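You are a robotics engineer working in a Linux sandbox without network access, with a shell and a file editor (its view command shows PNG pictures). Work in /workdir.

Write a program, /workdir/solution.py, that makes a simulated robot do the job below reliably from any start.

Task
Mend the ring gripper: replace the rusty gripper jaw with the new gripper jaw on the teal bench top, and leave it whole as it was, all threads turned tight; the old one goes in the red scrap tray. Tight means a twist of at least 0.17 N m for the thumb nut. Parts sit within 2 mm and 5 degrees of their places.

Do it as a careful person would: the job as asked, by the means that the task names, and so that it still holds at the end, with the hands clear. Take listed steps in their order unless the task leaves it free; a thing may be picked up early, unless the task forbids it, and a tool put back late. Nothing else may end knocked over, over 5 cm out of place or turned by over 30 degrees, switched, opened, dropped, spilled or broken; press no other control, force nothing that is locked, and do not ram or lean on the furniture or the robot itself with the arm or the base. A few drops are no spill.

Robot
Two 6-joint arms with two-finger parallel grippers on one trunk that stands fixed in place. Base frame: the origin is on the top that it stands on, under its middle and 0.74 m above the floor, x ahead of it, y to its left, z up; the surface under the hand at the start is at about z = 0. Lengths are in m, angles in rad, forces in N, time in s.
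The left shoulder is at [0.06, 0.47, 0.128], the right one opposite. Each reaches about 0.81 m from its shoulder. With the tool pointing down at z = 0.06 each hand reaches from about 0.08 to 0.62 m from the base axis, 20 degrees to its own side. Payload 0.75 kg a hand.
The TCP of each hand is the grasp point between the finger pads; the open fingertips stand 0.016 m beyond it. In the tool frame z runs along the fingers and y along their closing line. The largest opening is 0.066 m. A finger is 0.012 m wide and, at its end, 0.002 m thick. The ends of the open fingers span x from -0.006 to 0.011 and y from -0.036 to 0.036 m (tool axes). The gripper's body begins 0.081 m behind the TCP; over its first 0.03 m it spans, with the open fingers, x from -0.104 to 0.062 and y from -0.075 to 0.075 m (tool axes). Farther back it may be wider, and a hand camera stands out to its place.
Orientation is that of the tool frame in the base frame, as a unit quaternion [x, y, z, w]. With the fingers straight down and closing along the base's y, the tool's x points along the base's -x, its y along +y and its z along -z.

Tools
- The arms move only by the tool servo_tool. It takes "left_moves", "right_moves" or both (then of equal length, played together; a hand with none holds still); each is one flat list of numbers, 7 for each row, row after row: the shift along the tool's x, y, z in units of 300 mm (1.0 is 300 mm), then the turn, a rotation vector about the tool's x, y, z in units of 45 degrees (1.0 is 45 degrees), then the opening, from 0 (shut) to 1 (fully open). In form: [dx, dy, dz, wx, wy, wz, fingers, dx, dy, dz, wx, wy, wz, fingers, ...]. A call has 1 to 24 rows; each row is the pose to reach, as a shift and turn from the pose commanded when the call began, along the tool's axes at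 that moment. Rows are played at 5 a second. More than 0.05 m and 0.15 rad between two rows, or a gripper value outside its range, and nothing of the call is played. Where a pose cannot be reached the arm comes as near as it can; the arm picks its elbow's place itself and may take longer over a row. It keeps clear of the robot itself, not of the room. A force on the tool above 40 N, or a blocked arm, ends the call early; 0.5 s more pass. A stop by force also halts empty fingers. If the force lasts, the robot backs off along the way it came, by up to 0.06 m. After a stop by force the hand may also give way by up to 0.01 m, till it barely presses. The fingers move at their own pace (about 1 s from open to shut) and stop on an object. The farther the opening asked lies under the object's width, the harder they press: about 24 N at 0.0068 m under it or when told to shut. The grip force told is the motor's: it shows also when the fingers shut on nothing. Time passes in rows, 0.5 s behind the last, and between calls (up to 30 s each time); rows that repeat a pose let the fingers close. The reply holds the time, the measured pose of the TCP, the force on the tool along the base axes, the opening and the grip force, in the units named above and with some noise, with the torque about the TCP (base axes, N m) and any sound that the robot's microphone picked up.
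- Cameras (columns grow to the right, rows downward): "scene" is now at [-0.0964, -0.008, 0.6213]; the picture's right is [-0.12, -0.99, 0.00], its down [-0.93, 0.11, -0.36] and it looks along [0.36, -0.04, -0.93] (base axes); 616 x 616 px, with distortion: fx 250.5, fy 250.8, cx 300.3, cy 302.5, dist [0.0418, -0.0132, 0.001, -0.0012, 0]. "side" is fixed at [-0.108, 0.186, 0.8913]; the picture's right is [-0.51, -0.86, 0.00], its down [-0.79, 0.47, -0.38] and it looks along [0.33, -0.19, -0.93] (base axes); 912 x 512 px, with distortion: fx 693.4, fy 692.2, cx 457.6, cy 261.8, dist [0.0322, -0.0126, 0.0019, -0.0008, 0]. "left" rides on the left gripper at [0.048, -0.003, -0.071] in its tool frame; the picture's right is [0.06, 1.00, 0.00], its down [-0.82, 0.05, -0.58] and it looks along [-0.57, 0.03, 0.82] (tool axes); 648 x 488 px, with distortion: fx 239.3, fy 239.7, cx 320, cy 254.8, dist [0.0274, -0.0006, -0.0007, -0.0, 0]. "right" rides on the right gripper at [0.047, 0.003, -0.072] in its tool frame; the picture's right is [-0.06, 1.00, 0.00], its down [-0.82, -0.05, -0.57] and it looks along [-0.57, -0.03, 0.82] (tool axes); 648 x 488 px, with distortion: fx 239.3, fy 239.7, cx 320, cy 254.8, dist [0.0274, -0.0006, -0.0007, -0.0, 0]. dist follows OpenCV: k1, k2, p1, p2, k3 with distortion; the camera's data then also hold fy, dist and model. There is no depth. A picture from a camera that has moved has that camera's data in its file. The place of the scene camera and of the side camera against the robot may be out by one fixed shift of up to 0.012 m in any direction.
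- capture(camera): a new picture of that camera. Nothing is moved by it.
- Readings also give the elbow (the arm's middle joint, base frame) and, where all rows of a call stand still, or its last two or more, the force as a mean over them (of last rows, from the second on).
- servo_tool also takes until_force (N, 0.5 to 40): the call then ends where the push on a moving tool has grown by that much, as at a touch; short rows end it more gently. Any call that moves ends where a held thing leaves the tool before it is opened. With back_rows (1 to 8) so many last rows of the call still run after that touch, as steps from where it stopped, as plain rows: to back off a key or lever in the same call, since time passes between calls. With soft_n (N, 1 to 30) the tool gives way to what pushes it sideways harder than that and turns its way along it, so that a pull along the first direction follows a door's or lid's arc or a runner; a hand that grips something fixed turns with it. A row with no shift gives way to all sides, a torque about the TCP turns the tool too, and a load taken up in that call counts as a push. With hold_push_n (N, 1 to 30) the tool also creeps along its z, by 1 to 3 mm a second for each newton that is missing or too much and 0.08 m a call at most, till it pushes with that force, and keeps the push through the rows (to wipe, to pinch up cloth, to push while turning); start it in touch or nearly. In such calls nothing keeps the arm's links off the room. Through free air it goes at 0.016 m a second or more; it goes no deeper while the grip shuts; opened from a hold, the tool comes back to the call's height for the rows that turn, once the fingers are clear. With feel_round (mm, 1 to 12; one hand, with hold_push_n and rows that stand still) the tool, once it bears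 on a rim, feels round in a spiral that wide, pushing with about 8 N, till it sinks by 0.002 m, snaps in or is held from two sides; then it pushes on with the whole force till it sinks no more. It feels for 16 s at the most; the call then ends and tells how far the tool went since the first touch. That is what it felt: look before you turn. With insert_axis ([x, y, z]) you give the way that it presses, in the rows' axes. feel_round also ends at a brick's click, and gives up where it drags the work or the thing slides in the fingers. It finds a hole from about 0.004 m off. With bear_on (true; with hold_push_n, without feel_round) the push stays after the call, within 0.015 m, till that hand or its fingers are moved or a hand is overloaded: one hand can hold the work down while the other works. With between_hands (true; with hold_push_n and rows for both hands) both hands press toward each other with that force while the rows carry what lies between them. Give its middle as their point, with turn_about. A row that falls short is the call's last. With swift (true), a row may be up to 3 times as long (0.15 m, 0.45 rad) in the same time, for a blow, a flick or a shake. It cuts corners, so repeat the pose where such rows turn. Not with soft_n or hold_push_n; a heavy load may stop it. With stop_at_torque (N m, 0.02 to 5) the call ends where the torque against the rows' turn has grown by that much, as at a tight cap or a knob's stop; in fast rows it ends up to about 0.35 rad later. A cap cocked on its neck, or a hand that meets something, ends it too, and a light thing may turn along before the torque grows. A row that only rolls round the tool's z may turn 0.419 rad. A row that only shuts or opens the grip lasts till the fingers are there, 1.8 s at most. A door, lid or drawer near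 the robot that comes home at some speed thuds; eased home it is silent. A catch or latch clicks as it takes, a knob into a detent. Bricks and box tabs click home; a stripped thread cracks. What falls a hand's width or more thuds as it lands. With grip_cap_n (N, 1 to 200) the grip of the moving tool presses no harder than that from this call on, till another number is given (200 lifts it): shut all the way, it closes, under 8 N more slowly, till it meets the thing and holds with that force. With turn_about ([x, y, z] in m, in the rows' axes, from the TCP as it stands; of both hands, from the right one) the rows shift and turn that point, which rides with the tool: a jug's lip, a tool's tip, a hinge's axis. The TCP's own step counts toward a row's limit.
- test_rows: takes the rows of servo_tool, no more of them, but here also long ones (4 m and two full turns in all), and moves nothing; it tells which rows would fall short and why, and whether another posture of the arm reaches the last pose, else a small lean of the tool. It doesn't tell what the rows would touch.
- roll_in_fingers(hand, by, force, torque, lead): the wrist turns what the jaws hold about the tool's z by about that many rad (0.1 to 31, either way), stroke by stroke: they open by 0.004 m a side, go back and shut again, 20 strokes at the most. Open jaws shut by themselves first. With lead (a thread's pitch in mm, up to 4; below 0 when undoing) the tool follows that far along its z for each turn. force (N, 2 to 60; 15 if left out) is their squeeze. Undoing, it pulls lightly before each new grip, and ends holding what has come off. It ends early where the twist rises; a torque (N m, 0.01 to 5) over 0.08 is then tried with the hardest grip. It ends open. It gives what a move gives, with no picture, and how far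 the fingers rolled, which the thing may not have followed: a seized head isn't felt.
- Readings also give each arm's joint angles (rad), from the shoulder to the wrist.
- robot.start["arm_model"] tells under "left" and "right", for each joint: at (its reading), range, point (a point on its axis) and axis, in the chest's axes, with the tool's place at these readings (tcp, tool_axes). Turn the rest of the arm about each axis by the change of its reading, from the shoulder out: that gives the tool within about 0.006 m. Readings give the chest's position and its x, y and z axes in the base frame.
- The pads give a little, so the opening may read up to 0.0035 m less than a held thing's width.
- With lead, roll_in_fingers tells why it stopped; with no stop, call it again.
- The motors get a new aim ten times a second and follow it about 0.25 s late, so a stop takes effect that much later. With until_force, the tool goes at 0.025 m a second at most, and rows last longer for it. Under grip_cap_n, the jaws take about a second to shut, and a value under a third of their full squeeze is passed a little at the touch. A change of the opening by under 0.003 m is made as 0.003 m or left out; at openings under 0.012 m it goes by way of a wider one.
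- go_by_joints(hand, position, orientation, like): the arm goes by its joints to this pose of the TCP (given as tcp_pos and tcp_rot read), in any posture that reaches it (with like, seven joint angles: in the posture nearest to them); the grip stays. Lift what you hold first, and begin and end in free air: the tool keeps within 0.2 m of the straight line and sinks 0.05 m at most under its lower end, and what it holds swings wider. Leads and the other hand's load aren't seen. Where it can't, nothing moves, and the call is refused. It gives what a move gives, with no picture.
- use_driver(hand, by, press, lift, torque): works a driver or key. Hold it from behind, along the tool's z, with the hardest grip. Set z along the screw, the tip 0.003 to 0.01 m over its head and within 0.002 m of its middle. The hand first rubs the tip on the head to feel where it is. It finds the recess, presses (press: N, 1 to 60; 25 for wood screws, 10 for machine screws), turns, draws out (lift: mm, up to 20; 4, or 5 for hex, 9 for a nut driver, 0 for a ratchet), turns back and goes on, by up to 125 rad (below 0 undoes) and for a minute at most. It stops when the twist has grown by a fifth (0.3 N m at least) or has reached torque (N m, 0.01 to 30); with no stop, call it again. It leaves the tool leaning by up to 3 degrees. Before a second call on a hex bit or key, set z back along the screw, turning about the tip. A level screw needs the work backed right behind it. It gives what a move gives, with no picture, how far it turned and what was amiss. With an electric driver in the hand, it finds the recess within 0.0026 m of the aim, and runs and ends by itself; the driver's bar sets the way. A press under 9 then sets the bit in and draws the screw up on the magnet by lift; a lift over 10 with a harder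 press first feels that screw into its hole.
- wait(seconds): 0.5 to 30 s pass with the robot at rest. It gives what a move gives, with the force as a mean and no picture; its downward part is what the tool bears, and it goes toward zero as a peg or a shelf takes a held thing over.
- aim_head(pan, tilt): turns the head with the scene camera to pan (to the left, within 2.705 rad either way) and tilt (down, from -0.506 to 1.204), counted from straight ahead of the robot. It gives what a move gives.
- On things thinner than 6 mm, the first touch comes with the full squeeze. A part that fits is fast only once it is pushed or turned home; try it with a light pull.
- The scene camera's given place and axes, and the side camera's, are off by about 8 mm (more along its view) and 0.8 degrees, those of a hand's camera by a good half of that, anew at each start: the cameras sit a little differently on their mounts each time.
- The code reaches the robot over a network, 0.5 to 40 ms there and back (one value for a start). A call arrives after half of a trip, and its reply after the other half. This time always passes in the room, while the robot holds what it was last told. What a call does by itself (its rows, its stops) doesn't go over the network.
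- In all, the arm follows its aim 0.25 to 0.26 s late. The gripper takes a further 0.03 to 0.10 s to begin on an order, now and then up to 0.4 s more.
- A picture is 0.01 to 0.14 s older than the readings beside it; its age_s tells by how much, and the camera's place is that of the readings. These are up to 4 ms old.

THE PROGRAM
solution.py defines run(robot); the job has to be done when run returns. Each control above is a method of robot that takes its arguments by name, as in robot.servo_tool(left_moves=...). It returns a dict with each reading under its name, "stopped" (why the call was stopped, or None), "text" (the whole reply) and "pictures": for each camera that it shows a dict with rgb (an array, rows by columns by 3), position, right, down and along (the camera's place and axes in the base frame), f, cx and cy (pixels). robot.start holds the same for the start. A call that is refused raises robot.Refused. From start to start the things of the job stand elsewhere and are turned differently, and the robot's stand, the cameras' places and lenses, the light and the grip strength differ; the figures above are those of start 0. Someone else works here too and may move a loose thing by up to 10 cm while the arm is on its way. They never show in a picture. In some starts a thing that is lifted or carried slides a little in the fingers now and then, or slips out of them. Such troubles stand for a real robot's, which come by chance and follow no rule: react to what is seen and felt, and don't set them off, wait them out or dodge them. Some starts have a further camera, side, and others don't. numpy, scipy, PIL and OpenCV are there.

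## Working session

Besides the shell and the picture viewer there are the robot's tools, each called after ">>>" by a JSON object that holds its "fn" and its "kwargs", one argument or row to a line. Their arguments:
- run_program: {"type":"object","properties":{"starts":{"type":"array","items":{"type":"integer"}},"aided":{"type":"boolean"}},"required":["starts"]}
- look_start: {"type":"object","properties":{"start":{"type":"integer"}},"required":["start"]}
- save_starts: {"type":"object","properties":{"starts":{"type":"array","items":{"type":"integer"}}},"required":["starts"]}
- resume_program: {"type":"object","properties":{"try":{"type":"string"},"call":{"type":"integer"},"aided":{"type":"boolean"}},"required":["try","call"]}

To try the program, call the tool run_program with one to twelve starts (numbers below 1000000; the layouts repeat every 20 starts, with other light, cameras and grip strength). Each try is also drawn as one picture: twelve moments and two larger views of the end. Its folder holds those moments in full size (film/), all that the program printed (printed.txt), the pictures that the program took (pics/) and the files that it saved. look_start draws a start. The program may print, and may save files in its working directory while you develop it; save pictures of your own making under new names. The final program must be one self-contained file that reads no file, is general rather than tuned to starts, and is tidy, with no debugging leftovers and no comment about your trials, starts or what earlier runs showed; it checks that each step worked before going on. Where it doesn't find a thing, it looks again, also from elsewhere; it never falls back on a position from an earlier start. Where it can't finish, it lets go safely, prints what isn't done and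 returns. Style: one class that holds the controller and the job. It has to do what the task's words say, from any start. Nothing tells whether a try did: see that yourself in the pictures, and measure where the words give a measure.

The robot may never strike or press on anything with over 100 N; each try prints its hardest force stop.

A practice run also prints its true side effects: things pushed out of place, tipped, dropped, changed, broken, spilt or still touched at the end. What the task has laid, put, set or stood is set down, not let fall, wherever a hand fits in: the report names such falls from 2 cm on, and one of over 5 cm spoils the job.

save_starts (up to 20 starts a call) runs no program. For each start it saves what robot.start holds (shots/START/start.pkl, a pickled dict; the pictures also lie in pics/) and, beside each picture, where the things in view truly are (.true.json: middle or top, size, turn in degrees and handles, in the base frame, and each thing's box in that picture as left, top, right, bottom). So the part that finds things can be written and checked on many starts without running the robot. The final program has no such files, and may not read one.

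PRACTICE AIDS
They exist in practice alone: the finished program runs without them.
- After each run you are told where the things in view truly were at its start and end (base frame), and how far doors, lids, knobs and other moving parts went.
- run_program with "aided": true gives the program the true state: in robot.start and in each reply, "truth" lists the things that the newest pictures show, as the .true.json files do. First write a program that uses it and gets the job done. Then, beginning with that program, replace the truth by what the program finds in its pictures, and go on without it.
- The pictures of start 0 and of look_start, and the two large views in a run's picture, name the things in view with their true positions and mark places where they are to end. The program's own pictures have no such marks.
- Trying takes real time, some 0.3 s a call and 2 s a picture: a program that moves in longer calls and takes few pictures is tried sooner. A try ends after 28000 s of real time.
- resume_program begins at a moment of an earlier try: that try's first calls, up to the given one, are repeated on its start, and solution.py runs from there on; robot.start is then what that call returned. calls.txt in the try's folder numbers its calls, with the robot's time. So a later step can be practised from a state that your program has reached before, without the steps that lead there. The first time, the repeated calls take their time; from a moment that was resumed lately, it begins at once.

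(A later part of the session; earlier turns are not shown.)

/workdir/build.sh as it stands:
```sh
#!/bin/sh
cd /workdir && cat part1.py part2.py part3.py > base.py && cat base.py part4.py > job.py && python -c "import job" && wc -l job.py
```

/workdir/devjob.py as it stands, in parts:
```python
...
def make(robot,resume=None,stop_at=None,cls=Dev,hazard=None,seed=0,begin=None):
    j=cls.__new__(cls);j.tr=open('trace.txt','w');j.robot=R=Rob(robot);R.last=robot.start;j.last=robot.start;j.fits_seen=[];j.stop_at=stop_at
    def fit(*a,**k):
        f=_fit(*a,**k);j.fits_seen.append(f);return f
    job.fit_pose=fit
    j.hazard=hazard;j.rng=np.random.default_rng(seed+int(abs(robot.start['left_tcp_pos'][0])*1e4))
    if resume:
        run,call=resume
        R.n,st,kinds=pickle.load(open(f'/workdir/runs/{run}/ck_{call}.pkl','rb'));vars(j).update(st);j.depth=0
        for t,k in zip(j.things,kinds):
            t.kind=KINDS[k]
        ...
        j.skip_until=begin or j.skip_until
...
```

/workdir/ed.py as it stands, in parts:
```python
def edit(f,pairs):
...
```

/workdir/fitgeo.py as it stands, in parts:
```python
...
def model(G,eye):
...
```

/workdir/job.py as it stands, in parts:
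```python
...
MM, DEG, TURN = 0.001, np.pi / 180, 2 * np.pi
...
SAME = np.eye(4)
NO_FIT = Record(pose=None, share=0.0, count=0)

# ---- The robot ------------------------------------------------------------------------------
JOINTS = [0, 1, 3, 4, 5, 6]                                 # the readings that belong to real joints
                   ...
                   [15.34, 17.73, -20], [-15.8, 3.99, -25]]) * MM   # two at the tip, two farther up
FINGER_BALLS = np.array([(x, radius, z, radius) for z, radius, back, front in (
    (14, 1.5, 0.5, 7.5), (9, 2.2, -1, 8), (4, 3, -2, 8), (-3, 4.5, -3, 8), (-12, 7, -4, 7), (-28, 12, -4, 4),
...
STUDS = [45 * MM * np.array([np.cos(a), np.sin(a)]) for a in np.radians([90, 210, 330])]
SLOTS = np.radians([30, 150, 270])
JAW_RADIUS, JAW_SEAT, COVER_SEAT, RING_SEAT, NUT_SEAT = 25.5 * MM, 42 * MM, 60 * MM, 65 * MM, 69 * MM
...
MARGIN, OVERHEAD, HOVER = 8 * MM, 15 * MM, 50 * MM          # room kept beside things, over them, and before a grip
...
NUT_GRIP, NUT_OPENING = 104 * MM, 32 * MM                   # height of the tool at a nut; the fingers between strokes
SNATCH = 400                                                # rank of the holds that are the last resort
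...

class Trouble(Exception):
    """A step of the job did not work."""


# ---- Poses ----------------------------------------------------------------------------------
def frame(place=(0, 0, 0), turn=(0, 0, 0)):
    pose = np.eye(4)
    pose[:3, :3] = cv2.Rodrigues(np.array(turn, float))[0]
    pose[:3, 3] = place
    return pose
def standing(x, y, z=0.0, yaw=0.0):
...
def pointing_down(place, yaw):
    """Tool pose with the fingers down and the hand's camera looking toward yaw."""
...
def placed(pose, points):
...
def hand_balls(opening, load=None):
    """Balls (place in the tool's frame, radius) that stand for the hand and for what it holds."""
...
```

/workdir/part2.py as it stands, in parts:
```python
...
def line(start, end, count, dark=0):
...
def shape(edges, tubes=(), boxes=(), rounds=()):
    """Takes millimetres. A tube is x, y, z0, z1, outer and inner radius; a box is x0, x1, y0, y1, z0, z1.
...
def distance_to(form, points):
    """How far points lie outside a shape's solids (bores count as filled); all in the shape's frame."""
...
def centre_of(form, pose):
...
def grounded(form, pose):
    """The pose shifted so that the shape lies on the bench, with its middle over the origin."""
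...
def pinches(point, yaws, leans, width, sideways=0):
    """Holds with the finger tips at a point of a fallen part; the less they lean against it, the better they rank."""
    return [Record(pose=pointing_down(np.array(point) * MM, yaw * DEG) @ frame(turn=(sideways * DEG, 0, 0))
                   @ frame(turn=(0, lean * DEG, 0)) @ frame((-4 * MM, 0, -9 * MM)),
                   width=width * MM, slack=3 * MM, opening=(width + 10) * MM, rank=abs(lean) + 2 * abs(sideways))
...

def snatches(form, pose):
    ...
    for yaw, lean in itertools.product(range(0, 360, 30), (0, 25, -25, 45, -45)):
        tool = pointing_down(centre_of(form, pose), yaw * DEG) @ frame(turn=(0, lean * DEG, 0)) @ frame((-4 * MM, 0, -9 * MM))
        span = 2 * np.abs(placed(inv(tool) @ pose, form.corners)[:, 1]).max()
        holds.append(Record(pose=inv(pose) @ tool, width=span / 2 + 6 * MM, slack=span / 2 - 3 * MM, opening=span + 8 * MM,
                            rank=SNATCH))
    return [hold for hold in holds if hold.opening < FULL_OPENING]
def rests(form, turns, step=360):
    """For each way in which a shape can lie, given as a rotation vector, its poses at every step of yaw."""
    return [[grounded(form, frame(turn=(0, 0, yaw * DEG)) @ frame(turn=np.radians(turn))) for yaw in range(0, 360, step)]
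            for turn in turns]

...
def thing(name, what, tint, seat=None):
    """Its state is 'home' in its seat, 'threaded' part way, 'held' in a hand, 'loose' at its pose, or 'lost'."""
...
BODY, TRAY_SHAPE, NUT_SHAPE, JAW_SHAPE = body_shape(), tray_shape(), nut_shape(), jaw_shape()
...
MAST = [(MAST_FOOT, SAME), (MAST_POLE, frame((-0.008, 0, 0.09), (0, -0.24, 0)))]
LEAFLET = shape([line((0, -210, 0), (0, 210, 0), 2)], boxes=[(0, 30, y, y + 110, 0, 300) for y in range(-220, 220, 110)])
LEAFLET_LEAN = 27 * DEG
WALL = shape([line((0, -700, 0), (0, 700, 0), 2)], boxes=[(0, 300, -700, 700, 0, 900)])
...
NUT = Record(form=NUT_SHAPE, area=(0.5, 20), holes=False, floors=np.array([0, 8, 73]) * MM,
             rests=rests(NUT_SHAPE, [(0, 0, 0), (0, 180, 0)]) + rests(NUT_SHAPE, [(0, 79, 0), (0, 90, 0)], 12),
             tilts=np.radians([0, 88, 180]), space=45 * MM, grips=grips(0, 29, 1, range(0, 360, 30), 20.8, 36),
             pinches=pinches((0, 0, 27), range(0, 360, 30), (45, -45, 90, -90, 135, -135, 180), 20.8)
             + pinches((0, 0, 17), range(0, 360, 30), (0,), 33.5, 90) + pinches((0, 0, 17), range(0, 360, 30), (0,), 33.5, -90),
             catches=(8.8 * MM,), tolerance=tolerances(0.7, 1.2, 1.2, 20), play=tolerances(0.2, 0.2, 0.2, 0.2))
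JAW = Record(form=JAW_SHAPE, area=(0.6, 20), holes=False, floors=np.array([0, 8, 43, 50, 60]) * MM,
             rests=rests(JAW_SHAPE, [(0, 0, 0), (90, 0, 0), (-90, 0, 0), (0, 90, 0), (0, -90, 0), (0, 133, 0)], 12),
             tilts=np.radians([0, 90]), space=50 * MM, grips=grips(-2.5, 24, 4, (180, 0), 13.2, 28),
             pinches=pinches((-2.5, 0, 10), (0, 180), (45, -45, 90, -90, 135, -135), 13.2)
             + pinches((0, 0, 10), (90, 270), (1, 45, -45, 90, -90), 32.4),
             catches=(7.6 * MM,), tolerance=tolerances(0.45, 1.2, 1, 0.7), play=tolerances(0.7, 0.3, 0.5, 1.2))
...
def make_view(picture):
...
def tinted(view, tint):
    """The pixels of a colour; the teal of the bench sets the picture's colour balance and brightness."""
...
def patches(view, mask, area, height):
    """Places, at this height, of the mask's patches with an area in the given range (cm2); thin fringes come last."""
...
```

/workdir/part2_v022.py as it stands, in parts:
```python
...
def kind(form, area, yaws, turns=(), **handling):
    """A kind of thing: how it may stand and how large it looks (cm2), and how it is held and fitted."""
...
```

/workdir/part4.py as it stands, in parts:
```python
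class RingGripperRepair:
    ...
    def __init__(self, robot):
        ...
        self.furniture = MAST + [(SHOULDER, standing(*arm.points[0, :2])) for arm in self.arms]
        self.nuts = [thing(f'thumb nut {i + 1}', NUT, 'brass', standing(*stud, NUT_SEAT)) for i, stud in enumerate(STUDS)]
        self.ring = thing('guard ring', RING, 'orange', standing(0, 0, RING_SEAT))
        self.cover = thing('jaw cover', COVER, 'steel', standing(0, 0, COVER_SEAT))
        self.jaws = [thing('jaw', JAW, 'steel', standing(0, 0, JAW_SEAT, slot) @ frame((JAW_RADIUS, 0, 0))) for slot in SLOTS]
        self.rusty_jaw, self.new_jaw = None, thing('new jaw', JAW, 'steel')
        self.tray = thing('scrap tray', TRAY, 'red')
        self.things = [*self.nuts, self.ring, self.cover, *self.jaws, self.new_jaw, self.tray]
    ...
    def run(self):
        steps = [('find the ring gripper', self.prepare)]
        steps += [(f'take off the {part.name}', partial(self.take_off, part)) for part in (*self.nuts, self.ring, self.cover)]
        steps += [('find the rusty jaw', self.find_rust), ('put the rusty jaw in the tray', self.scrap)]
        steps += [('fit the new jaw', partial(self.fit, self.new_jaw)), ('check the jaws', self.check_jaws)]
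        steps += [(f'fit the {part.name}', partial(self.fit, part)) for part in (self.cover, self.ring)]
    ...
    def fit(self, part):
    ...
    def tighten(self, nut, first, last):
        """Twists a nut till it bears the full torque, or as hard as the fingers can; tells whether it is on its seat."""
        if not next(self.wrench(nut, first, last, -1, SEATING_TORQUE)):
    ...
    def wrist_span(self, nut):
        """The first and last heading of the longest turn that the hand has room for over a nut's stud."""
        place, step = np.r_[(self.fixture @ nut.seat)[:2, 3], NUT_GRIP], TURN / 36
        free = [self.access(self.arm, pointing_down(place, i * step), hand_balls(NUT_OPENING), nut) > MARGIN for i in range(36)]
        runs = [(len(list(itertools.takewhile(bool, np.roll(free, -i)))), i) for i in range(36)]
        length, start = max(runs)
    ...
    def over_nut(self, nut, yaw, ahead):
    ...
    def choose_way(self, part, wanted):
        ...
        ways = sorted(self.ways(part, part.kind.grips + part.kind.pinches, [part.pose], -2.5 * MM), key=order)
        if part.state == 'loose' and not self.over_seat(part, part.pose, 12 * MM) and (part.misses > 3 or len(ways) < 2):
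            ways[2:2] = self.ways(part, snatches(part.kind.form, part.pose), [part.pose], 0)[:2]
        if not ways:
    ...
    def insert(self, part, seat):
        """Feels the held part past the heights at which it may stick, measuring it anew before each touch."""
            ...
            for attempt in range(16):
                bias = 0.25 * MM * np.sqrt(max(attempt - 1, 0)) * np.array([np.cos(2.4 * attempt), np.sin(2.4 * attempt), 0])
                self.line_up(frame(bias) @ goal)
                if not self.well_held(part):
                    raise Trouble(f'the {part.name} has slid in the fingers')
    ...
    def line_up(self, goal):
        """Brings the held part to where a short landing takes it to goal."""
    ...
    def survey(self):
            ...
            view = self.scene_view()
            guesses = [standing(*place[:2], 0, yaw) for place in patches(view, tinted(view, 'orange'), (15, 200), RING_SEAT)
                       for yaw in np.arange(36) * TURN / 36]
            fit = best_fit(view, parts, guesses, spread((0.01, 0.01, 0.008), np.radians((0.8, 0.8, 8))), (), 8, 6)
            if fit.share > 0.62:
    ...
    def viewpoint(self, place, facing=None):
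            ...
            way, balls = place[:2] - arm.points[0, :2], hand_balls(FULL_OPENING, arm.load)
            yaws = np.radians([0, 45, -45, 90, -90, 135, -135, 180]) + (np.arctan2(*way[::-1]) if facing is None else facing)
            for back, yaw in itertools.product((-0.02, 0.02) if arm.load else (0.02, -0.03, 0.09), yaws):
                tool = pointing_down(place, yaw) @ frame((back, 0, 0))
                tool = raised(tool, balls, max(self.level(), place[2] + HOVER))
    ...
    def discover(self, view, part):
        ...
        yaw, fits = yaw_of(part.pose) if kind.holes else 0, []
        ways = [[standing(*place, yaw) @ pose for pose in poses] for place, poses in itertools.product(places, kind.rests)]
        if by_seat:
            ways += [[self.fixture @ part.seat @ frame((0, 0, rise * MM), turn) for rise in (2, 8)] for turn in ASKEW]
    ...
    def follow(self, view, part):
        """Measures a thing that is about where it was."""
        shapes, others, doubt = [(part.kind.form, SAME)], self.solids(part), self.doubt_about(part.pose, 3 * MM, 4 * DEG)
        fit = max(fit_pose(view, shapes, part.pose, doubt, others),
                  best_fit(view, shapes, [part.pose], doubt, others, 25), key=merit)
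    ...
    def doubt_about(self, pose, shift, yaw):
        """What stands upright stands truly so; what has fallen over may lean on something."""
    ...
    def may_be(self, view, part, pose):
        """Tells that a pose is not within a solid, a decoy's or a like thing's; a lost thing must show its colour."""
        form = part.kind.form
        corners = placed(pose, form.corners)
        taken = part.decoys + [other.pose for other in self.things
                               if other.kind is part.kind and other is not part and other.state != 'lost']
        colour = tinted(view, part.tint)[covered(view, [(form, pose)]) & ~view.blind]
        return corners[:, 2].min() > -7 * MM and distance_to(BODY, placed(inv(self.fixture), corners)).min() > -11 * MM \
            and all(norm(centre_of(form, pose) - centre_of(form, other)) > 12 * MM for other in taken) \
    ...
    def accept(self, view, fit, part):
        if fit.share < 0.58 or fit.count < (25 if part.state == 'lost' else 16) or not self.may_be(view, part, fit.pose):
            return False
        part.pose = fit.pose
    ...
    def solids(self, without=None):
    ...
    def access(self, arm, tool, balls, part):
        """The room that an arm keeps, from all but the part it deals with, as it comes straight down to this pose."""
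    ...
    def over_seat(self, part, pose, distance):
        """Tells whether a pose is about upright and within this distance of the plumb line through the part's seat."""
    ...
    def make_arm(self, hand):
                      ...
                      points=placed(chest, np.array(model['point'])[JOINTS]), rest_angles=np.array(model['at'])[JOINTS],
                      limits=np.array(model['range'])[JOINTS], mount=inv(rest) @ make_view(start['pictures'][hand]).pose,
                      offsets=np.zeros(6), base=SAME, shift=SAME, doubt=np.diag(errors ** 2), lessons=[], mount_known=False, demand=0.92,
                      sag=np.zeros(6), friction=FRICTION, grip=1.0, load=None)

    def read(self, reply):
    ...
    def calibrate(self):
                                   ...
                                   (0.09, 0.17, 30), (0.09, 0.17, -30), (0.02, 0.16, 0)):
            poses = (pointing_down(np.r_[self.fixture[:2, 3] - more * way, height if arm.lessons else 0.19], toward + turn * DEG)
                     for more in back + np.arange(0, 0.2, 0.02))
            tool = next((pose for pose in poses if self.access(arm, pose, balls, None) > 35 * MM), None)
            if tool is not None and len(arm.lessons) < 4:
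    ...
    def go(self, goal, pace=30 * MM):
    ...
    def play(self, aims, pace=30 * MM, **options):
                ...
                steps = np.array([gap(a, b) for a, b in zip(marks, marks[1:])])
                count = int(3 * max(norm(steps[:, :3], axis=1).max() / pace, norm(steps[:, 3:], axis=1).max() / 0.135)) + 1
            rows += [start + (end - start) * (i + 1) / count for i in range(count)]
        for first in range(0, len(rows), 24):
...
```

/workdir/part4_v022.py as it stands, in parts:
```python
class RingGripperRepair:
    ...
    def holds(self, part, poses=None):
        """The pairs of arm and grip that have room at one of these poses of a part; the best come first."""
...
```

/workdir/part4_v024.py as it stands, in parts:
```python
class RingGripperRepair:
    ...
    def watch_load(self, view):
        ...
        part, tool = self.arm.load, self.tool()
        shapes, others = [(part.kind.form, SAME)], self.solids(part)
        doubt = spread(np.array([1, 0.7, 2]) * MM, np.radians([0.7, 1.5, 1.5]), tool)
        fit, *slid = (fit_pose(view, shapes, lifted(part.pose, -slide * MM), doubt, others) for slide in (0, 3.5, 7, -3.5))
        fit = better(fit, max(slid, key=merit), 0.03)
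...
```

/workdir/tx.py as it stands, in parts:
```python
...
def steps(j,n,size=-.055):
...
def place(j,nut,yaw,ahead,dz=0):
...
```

```bash
cd /workdir && python - <<'EOF'
import sys; sys.path.insert(0,'/workdir')
from ed import edit
edit('/workdir/part1.py',[('''class Trouble(Exception):
    """A step of the job did not work."""


''','''\n'''),
("NO_FIT = Record(pose=None, share=0.0, count=0)\n","NO_FIT = Record(pose=None, share=0.0, count=0)\nTrouble = RuntimeError                                      # raised where a step of the job has not worked\n"),
("\n\n\n\n# ---- Poses","\n\n\n# ---- Poses"),
])
edit('/workdir/part2.py',[
("""        tool = pointing_down(centre_of(form, pose), yaw * DEG) @ frame(turn=(0, lean * DEG, 0)) @ frame((-4 * MM, 0, -9 * MM))
""","""        tool = pointing_down(centre_of(form, pose), yaw * DEG) @ frame(turn=(0, lean * DEG, 0)) @ frame(-FINGER_TIPS)
"""),
("@ frame(turn=(0, lean * DEG, 0)) @ frame((-4 * MM, 0, -9 * MM)),","@ frame(turn=(0, lean * DEG, 0)) @ frame(-FINGER_TIPS),"),
("""        holds.append(Record(pose=inv(pose) @ tool, width=span / 2 + 6 * MM, slack=span / 2 - 3 * MM, opening=span + 8 * MM,
                            rank=SNATCH))""","""        holds.append(Record(pose=inv(pose) @ tool, width=span / 2 + 6 * MM, slack=span / 2 - 3 * MM,
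                            opening=span + 8 * MM, rank=SNATCH))"""),
("""    return [[grounded(form, frame(turn=(0, 0, yaw * DEG)) @ frame(turn=np.radians(turn))) for yaw in range(0, 360, step)]
""","""    return [[grounded(form, standing(0, 0, 0, yaw * DEG) @ frame(turn=np.radians(turn))) for yaw in range(0, 360, step)]
"""),
("""LEAFLET = shape([line((0, -210, 0), (0, 210, 0), 2)], boxes=[(0, 30, y, y + 110, 0, 300) for y in range(-220, 220, 110)])""",
"""LEAFLET = shape([line((0, -210, 0), (0, 210, 0), 2)],
                boxes=[(0, 30, y, y + 110, 0, 300) for y in range(-220, 220, 110)])"""),
("""             + pinches((0, 0, 17), range(0, 360, 30), (0,), 33.5, 90) + pinches((0, 0, 17), range(0, 360, 30), (0,), 33.5, -90),
""","""             + pinches((0, 0, 17), range(0, 360, 30), (0,), 33.5, 90)
             + pinches((0, 0, 17), range(0, 360, 30), (0,), 33.5, -90),
"""),
])
edit('/workdir/part1.py',[("FINGER_BALLS = np.array([(x, radius","FINGER_TIPS = np.array([4, 0, 9]) * MM                      # the point that a pinch holds, in the tool's frame\nFINGER_BALLS = np.array([(x, radius")])
edit('/workdir/part4.py',[
("""        self.nuts = [thing(f'thumb nut {i + 1}', NUT, 'brass', standing(*stud, NUT_SEAT)) for i, stud in enumerate(STUDS)]
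""","""        self.nuts = [thing(f'thumb nut {i}', NUT, 'brass', standing(*stud, NUT_SEAT))
                     for i, stud in enumerate(STUDS, 1)]
"""),
("""        self.jaws = [thing('jaw', JAW, 'steel', standing(0, 0, JAW_SEAT, slot) @ frame((JAW_RADIUS, 0, 0))) for slot in SLOTS]
""","""        self.jaws = [thing('jaw', JAW, 'steel', standing(0, 0, JAW_SEAT, slot) @ frame((JAW_RADIUS, 0, 0)))
                     for slot in SLOTS]
"""),
("""        steps += [(f'take off the {part.name}', partial(self.take_off, part)) for part in (*self.nuts, self.ring, self.cover)]
""","""        steps += [(f'take off the {part.name}', partial(self.take_off, part))
                  for part in (*self.nuts, self.ring, self.cover)]
"""),
('''"""Twists a nut till it bears the full torque, or as hard as the fingers can; tells whether it is on its seat."""''',
 '''"""Twists a nut to the full torque, or as hard as the fingers can; tells whether it has met its seat."""'''),
("""        place, step = np.r_[(self.fixture @ nut.seat)[:2, 3], NUT_GRIP], TURN / 36
        free = [self.access(self.arm, pointing_down(place, i * step), hand_balls(NUT_OPENING), nut) > MARGIN for i in range(36)]
""","""        step, balls = TURN / 36, hand_balls(NUT_OPENING)
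        free = [self.access(self.arm, self.over_nut(nut, i * step, 0), balls, nut) > MARGIN for i in range(36)]
"""),
("""        if part.state == 'loose' and not self.over_seat(part, part.pose, 12 * MM) and (part.misses > 3 or len(ways) < 2):
""","""        lies_free = part.state == 'loose' and not self.over_seat(part, part.pose, 12 * MM)
        if lies_free and (part.misses > 3 or len(ways) < 2):
"""),
("""                bias = 0.25 * MM * np.sqrt(max(attempt - 1, 0)) * np.array([np.cos(2.4 * attempt), np.sin(2.4 * attempt), 0])
                self.line_up(frame(bias) @ goal)
""","""                spiral = np.sqrt(max(attempt - 1, 0)) * np.array([np.cos(2.4 * attempt), np.sin(2.4 * attempt), 0])
                self.line_up(frame(0.25 * MM * spiral) @ goal)
"""),
("""            guesses = [standing(*place[:2], 0, yaw) for place in patches(view, tinted(view, 'orange'), (15, 200), RING_SEAT)
                       for yaw in np.arange(36) * TURN / 36]
""","""            places = patches(view, tinted(view, 'orange'), (15, 200), RING_SEAT)
            guesses = [standing(*place[:2], 0, yaw) for place in places for yaw in np.arange(36) * TURN / 36]
"""),
("""            yaws = np.radians([0, 45, -45, 90, -90, 135, -135, 180]) + (np.arctan2(*way[::-1]) if facing is None else facing)
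""","""            yaws = np.radians([0, 45, -45, 90, -90, 135, -135, 180])
            yaws += np.arctan2(way[1], way[0]) if facing is None else facing
"""),
("""        ways = [[standing(*place, yaw) @ pose for pose in poses] for place, poses in itertools.product(places, kind.rests)]
""","""        ways = [[standing(*place, yaw) @ pose for pose in poses] for place in places for poses in kind.rests]
"""),
("""        shapes, others, doubt = [(part.kind.form, SAME)], self.solids(part), self.doubt_about(part.pose, 3 * MM, 4 * DEG)
""","""        shapes, others = [(part.kind.form, SAME)], self.solids(part)
        doubt = self.doubt_about(part.pose, 3 * MM, 4 * DEG)
"""),
("""        form = part.kind.form
        corners = placed(pose, form.corners)
""","""        form = part.kind.form
        corners = placed(inv(self.fixture) @ pose, form.corners)
"""),
("distance_to(BODY, placed(inv(self.fixture), corners)).min()","distance_to(BODY, corners).min()"),
("""        if fit.share < 0.58 or fit.count < (25 if part.state == 'lost' else 16) or not self.may_be(view, part, fit.pose):
""","""        least = 25 if part.state == 'lost' else 16
        if fit.share < 0.58 or fit.count < least or not self.may_be(view, part, fit.pose):
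"""),
("""                      limits=np.array(model['range'])[JOINTS], mount=inv(rest) @ make_view(start['pictures'][hand]).pose,
                      offsets=np.zeros(6), base=SAME, shift=SAME, doubt=np.diag(errors ** 2), lessons=[], mount_known=False, demand=0.92,
""","""                      limits=np.array(model['range'])[JOINTS],
                      mount=inv(rest) @ make_view(start['pictures'][hand]).pose, mount_known=False, demand=0.92,
                      offsets=np.zeros(6), base=SAME, shift=SAME, doubt=np.diag(errors ** 2), lessons=[],
"""),
("""            poses = (pointing_down(np.r_[self.fixture[:2, 3] - more * way, height if arm.lessons else 0.19], toward + turn * DEG)
                     for more in back + np.arange(0, 0.2, 0.02))
""","""            places = [self.fixture[:2, 3] - more * way for more in back + np.arange(0, 0.2, 0.02)]
            poses = (pointing_down((*place, height if arm.lessons else 0.19), toward + turn * DEG) for place in places)
"""),
("""                count = int(3 * max(norm(steps[:, :3], axis=1).max() / pace, norm(steps[:, 3:], axis=1).max() / 0.135)) + 1
""","""                shift, turn = norm(steps.reshape(3, 2, 3), axis=2).max(0)
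                count = int(3 * max(shift / pace, turn / 0.135)) + 1
"""),
])
EOF
./build.sh; awk 'length>120{print FILENAME":"FNR": "$0}' job.py; sed -n 1,58p job.py; python t110.py 2; cat > solution.py <<'EOF'
import sys; sys.path.insert(0,'/workdir')
from devjob import go
def run(robot): go(robot)
EOF
```

```text
1719 job.py
"""Replaces the rusty jaw of the ring gripper.

All places are reckoned in a frame that is tied to the ring gripper as the scene camera first sees it. The
hand cameras measure the arms' errors against it, and every part is measured by fitting its edges.
"""
import itertools
from functools import partial
from types import SimpleNamespace as Record

import cv2
import numpy as np
from numpy.linalg import inv, norm

MM, DEG, TURN = 0.001, np.pi / 180, 2 * np.pi
HANDS = ('left', 'right')
SAME = np.eye(4)
NO_FIT = Record(pose=None, share=0.0, count=0)
Trouble = RuntimeError                                      # raised where a step of the job has not worked

# ---- The robot ------------------------------------------------------------------------------
JOINTS = [0, 1, 3, 4, 5, 6]                                 # the readings that belong to real joints
FRICTION = np.array([2, 19, 7.0, 1.5, 3.5, 6.0]) * 1e-3     # lag of a moving joint behind its aim
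SAG = np.array([12, 32, 22, 30, 18, 22]) * 1e-3             # most that a joint hangs below its aim
JERK = np.array([1.3, 3, 2.5, 1.5, 2, 2.5]) * 1e-3          # scatter of a joint's small steps
FULL_OPENING, REACH = 66 * MM, (180 * MM, 560 * MM)
FINGER = np.array([[9.1, 0.19, 15.5], [-0.89, -0.11, 14.74],        # corners of a finger's outline:
                   [15.34, 17.73, -20], [-15.8, 3.99, -25]]) * MM   # two at the tip, two farther up
FINGER_TIPS = np.array([4, 0, 9]) * MM                      # the point that a pinch holds, in the tool's frame
FINGER_BALLS = np.array([(x, radius, z, radius) for z, radius, back, front in (
    (14, 1.5, 0.5, 7.5), (9, 2.2, -1, 8), (4, 3, -2, 8), (-3, 4.5, -3, 8), (-12, 7, -4, 7), (-28, 12, -4, 4),
    (-50, 17, -3, 3)) for x in np.linspace(back, front, 3)]) * MM
HAND_BALLS = np.array([[0, 55, -88, 28], [0, -55, -88, 28], [0, 0, -90, 30], [45, 0, -80, 20], [-45, 0, -125, 26],
                       [-82, 12, -120, 28], [-82, -12, -120, 28], [0, 0, -150, 40], [0, 0, -200, 45]]) * MM

# ---- The ring gripper, in its own frame -----------------------------------------------------
STUDS = [45 * MM * np.array([np.cos(a), np.sin(a)]) for a in np.radians([90, 210, 330])]
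SLOTS = np.radians([30, 150, 270])
JAW_RADIUS, JAW_SEAT, COVER_SEAT, RING_SEAT, NUT_SEAT = 25.5 * MM, 42 * MM, 60 * MM, 65 * MM, 69 * MM
PITCH, THREAD = 1 * MM, 6 * MM
TRAY_FLOOR = 4 * MM

# ---- Ways of working ------------------------------------------------------------------------
MARGIN, OVERHEAD, HOVER = 8 * MM, 15 * MM, 50 * MM          # room kept beside things, over them, and before a grip
LEAN, SLANT = 56 * DEG, 22 * DEG                            # most that the fingers, and their closing line, may tilt
CLEAR, GIVE = 2.5 * MM, 0.010                               # height before a landing; the shoulder's lag at a touch
BENCH_GRID = np.stack(np.meshgrid(np.arange(-20, 60), np.arange(-60, 60), 0), -1)[:, :, 0] * 10 * MM
NUT_GRIP, NUT_OPENING = 104 * MM, 32 * MM                   # height of the tool at a nut; the fingers between strokes
SNATCH = 400                                                # rank of the holds that are the last resort
SEATING_TORQUE, TIGHT_TORQUE = 0.10, 0.21                   # a nut is on its seat; it is tight, with some to spare
SQUEEZE = 10 * MM                                           # an opening that grips a nut fully but cannot spit it out

# ---- Colours, as bounds on log(red / green), log(green / blue) and brightness against the bench's
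TINTS = dict(teal=((-1.0, -0.2), (-0.35, 0.3), (0.2, 9)), orange=((0.3, 1.0), (0.55, 2.5), (0.35, 9)),
             red=((0.55, 2.0), (-0.4, 0.35), (0.15, 9)), brass=((-0.6, 0.4), (0.4, 2.5), (0.15, 9)),
             rust=((0.2, 0.8), (0.1, 0.7), (0.1, 0.9)), steel=((-0.17, 0.17), (-0.2, 0.2), (0.65, 9)))
PURITY = dict(brass=0.25, rust=0.4, red=0.1, orange=0.08, steel=0.05)   # least share of a thing that shows its colour


52 True [-0.3 -0.2 -0.8  0.2] ['0.79/99'] yaw -89 25.8
53 True [-0.3  0.6  2.8 -1.2] ['0.86/118'] yaw -89 23.8
```

```bash
cd /workdir && ls && cat solution.py && ./build.sh && wc -l job.py && cat devjob.py
```

```text
__pycache__
an1.py
an10.py
an11.py
an12.py
an13.py
an14.py
an15.py
an16.py
an17.py
an18.py
an19.py
an2.py
an20.py
an21.py
an22.py
an23.py
an24.py
an25.py
an26.py
an27.py
an28.py
an29.py
an3.py
an30.py
an31.py
an32.py
an33.py
an34.py
an4.py
an5.py
an6.py
an7.py
an8.py
an9.py
band.pkl
base.py
build.sh
calls.py
ck.py
co.py
core.py
core_v1.py
db.py
dbg.py
dbv.py
dev.py
devjob.py
drift.py
e1.py
e2.py
e3.py
ed.py
fb.py
fing.pkl
fitgeo.py
g2.py
geo.py
hb.py
hb2.py
hb3.py
hb4.py
hs.py
hv.py
hw.py
ins.py
job.py
job_v025.py
job_v029.py
job_v036.py
kin.pkl
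layouts.txt
lf.py
mb.py
mkbench.py
mkfirst.py
mock.py
mont.py
moved.py
nt.py
nt2.py
ny.py
ov.py
part1.py
part1_v036.py
part2.py
part2_v022.py
part2_v024.py
part2_v025.py
part2_v029.py
part2_v036.py
part3.py
part4.py
part4_v022.py
part4_v024.py
part4_v025.py
part4_v029.py
part4_v036.py
pics
replay.pkl
runs
sb.py
shots
slides.py
solution.py
start0
t110.py
t110b.py
tq.py
tr.sh
tw.py
tx.py
v
vis.py
import sys; sys.path.insert(0,'/workdir')
from devjob import go
def run(robot): go(robot)
1719 job.py
1719 job.py
"""dev wrapper: trace, checkpoints, truth"""
import job, pickle, time, functools, traceback
from job import *
from dev import Log
np.set_printoptions(suppress=True,precision=1,linewidth=220)
KINDS=dict(TRAY=TRAY,RING=RING,COVER=COVER,NUT=NUT,JAW=JAW)
def g6(a,b):
    g=gap(a,b); return np.r_[g[:3]*1e3,np.degrees(g[3:])]
def fmt(a):
    if hasattr(a,'name'): return a.name
    if hasattr(a,'hand'): return a.hand
    if isinstance(a,np.ndarray) and a.shape==(4,4): return str(a[:3,3]*1e3)
    if isinstance(a,(float,np.floating)): return f'{a:.4g}'
    if isinstance(a,(bool,np.bool_,int,str)) or a is None: return str(a)
    if isinstance(a,np.ndarray) and a.shape==(3,): return str(a*1e3)
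    return '.'
TRACED='check_jaws out_of_place check_seat sits prepare take_off find_rust scrap fit check_whole finish unscrew screw_on start_thread tighten wrist_span reach_nut comes_off bring fetch put_aside set_down leave insert line_up survey find visit discover follow calibrate travel land stand_up'.split()
class Dev(RingGripperRepair):
    skip_until=None; stop_at=None; depth=0
    def say(self,*a):
        self.tr.write(f'{self.robot.n:4d} {self.last["time_s"]:6.1f} '+' '*self.depth+' '.join(str(x) for x in a)+'\n');self.tr.flush()
    def read(self,reply):
        self.last=reply
        for l in reply['text'].split('\n'):
            if l.startswith(('heard','stopped in')) or 'out of reach' in l or 'fall short' in l:
                if 'torque grew' not in l: self.say('!!',l[:170])
        return super().read(reply)
    def rel(self,pose): return g6(self.fixture,pose)
    def truth_of(self,part):
        T=self.truth or []
        names={'NUT':['thumb nut'],'RING':['guard ring'],'COVER':['jaw cover'],'TRAY':['scrap tray'],'JAW':['rusty gripper jaw'] if part.tint=='rust' else ['gripper jaw']}
        k=[k for k,v in KINDS.items() if v is part.kind][0]
        T=[t for t in T if t['name'] in names[k]]
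        if not T or part.pose is None or self.centre is None: return ''
        mid=centre_of(part.kind.form,part.pose)-self.fixture[:3,3]
        t=min(T,key=lambda t:norm(np.array(t['centre'])-self.centre-mid))
        return f"true-est {(np.array(t['centre'])-self.centre-mid)*1e3} yaw {t['yaw']} tilt {t['tilt']}/{np.degrees(tilt_of(part.pose)):.0f}"
    def look(self):
        t0=self.tool();self.fits_seen=[]
        v=super().look()
        self.truth=self.robot.last.get('truth')
        a=self.arm;s=f'look#{self.npic} loc={v.located}'
        if self.fits_seen: f=self.fits_seen[-1];s+=f' {f.share:.2f}/{f.count}'
        s+=f' corr {g6(t0,self.tool())}'
        if a.load:
            p=a.load;s+=f'\n{"":14}{" "*self.depth}load {self.load_fit} held {p.held[:3,3]*1e3} tilt {np.degrees(p.held[:2,2])}'
            if p.seat is not None and norm(gap(self.fixture@p.seat,p.pose)[:2])<.02: s+=f' to seat {g6(self.fixture@p.seat,p.pose)}'
            s+=' '+self.truth_of(p)
        self.say(s)
        self.robot.mark('look',dict(n=self.npic,pose=v.pose,tool=self.tool(),opening=a.opening,hand=a.hand,fixture=self.fixture,things=[(t.name,t.state,t.pose,t.seat) for t in self.things],furniture=[p for f,p in self.furniture]))
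        self.npic+=1
        return v
    def watch_load(self,view):
        super().watch_load(view);f=max(self.fits_seen,key=merit);self.load_fit=f'{f.share:.2f}/{f.count}x{len(self.fits_seen)}';self.fits_seen=[]
    def accept(self,view,fit,part):
        before=part.pose;ok=super().accept(view,fit,part)
        self.say('accept',part.name,ok,f'{fit.share:.2f}/{fit.count}',g6(before,fit.pose) if before is not None and fit.pose is not None else '','at',self.rel(fit.pose) if fit.pose is not None else '',self.truth_of(part) if ok else '')
        return ok
    def grip(self,part,hold,*a):
        if part.state not in('threaded','home'): self.say('grip rank',hold.rank,'lean',round(np.degrees(np.arccos(-self.tool()[2,2]))),self.arm.hand,self.arm.angles.round(2))
        super().grip(part,hold,*a)
    def roll(self,angle,*a,**o):
        r=super().roll(angle,*a,**o)
        if self.shut():
            nut=min(self.nuts,key=lambda n:norm((self.fixture@n.seat)[:2,3]-self.tool()[:2,3]))
            self.say(f'roll {angle:.2f} tq',r[self.arm.hand+'_wrist_torque'][2],'w',self.arm.opening,'stop' if r['stopped'] else '','tool',(self.tool()[:3,3]-(self.fixture@nut.seat)[:3,3])*1e3)
        return r
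    def dip(self,angles,depth):
        super().dip(angles,depth);a=self.arm
        self.say(f'dip {depth*1e3:.1f} moved',g6(true_tool(a,angles),self.tool())[:3],'F',np.array(self.last[a.hand+'_contact_force']),'sag',(a.sag*1e3).round(),'fr',round(a.friction[1]*1e3))
    def attempt(self,name,step,**k):
        if self.skip_until:
            if name!=self.skip_until: return True
            self.skip_until=None
        if name==self.stop_at: raise SystemExit
        self.save(name);self.say('==',name);t=time.time();n=self.robot.n
        ok=super().attempt(name,step,**k);self.say(f'== {ok} {self.robot.n-n} calls {time.time()-t:.0f} s');return ok
    hazard=None; fuse=None
    def play(self,aims,pace=30*MM,**o):
        a=self.arm
        if not(self.hazard and a.load and a.grip==0): return super().play(aims,pace,**o)
        if self.fuse is None: self.fuse=self.rng.exponential(self.hazard)
        t=self.last['time_s'];marks=[forward(a,x)[0] for x in [a.aim]+list(aims)]
        need=.5+.2*sum(1+int(max(norm(gap(p,q)[:3])/pace,norm(gap(p,q)[3:])/.135)) for p,q in zip(marks,marks[1:]))
        if need<self.fuse:
            r=super().play(aims,pace,**o);self.fuse-=self.last['time_s']-t;return r
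        k=self.fuse/need*len(aims);i=int(k);self.fuse=None;pts=[a.aim]+list(aims)
        super().play(list(aims[:i])+[pts[i]+(pts[i+1]-pts[i])*(k-i)],pace)
        self.drop()
    def drop(self):
        a=self.arm;p=a.load;self.say('INJECT',p.name,'at',self.rel(p.pose));a.load=None
        self.set_fingers(a.opening+4*MM);self.robot.wait(seconds=.5);self.set_fingers(0);p.state,p.fallen='lost',True
        raise Trouble(f'the {p.name} slipped out of the fingers (injected)')
    def save(self,name):
        st={k:v for k,v in vars(self).items() if k not in('robot','tr','last','skip_until','stop_at','fits_seen','hazard','fuse','rng')}
        kinds=[[k for k,v in KINDS.items() if v is t.kind][0] for t in self.things]
        pickle.dump((self.robot.n,st,kinds),open(f'ck_{self.robot.n}.pkl','wb'))
        open('cks.txt','a').write(f'{self.robot.n} {name}\n')
def traced(name):
    fn=getattr(RingGripperRepair,name)
    def call(self,*a,**k):
        self.say('>',name,*[fmt(x) for x in a]);self.depth+=1
        try:
            r=fn(self,*a,**k)
            if r is not None and name in('sits','tighten','wrist_span','reach_nut','comes_off','land'): self.say('<',np.degrees(r) if name=='wrist_span' else fmt(r),f'{self.fits_seen[-1].share:.2f}/{self.fits_seen[-1].count}' if name=='sits' else '')
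            return r
        except Exception as e:
            if not getattr(e,'said',0):
                self.say('TROUBLE',repr(e));e.said=1
                if not isinstance(e,(Trouble,SystemExit)): traceback.print_exc()
            raise
        finally: self.depth-=1
    return call
for n in TRACED:
    if hasattr(RingGripperRepair,n): setattr(Dev,n,traced(n))
class Rob(Log):
    def __getattr__(s,name):
        f=Log.__getattr__(s,name)
        def call(**kw):
            s.last=f(**kw);return s.last
        return call
_fit=job.fit_pose
def make(robot,resume=None,stop_at=None,cls=Dev,hazard=None,seed=0,begin=None):
    j=cls.__new__(cls);j.tr=open('trace.txt','w');j.robot=R=Rob(robot);R.last=robot.start;j.last=robot.start;j.fits_seen=[];j.stop_at=stop_at
    def fit(*a,**k):
        f=_fit(*a,**k);j.fits_seen.append(f);return f
    job.fit_pose=fit
    j.hazard=hazard;j.rng=np.random.default_rng(seed+int(abs(robot.start['left_tcp_pos'][0])*1e4))
    if resume:
        run,call=resume
        R.n,st,kinds=pickle.load(open(f'/workdir/runs/{run}/ck_{call}.pkl','rb'));vars(j).update(st);j.depth=0
        for t,k in zip(j.things,kinds):
            t.kind=KINDS[k]
            for a,b in dict(hold=None,fallen=False,misses=0,seen=True,gripped=None,decoys=[]).items(): vars(t).setdefault(a,b)
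            if t.hold: vars(t.hold).setdefault('slack',3*MM)
        j.skip_until=[l.split(' ',1)[1].strip() for l in open(f'/workdir/runs/{run}/cks.txt') if l.startswith(f'{call} ')][-1]
        j.skip_until=begin or j.skip_until
    else:
        j.npic=0;j.truth=None;j.centre=None
        for t in robot.start.get('truth') or []:
            if t['name']=='guard ring': j.centre=np.r_[t['centre'][:2],0]
        j.__init__(R)
    return j
def go(robot,**k):
    j=make(robot,**k)
    try: j.run()
    except SystemExit: j.save(j.stop_at)
    except Exception: traceback.print_exc()
```

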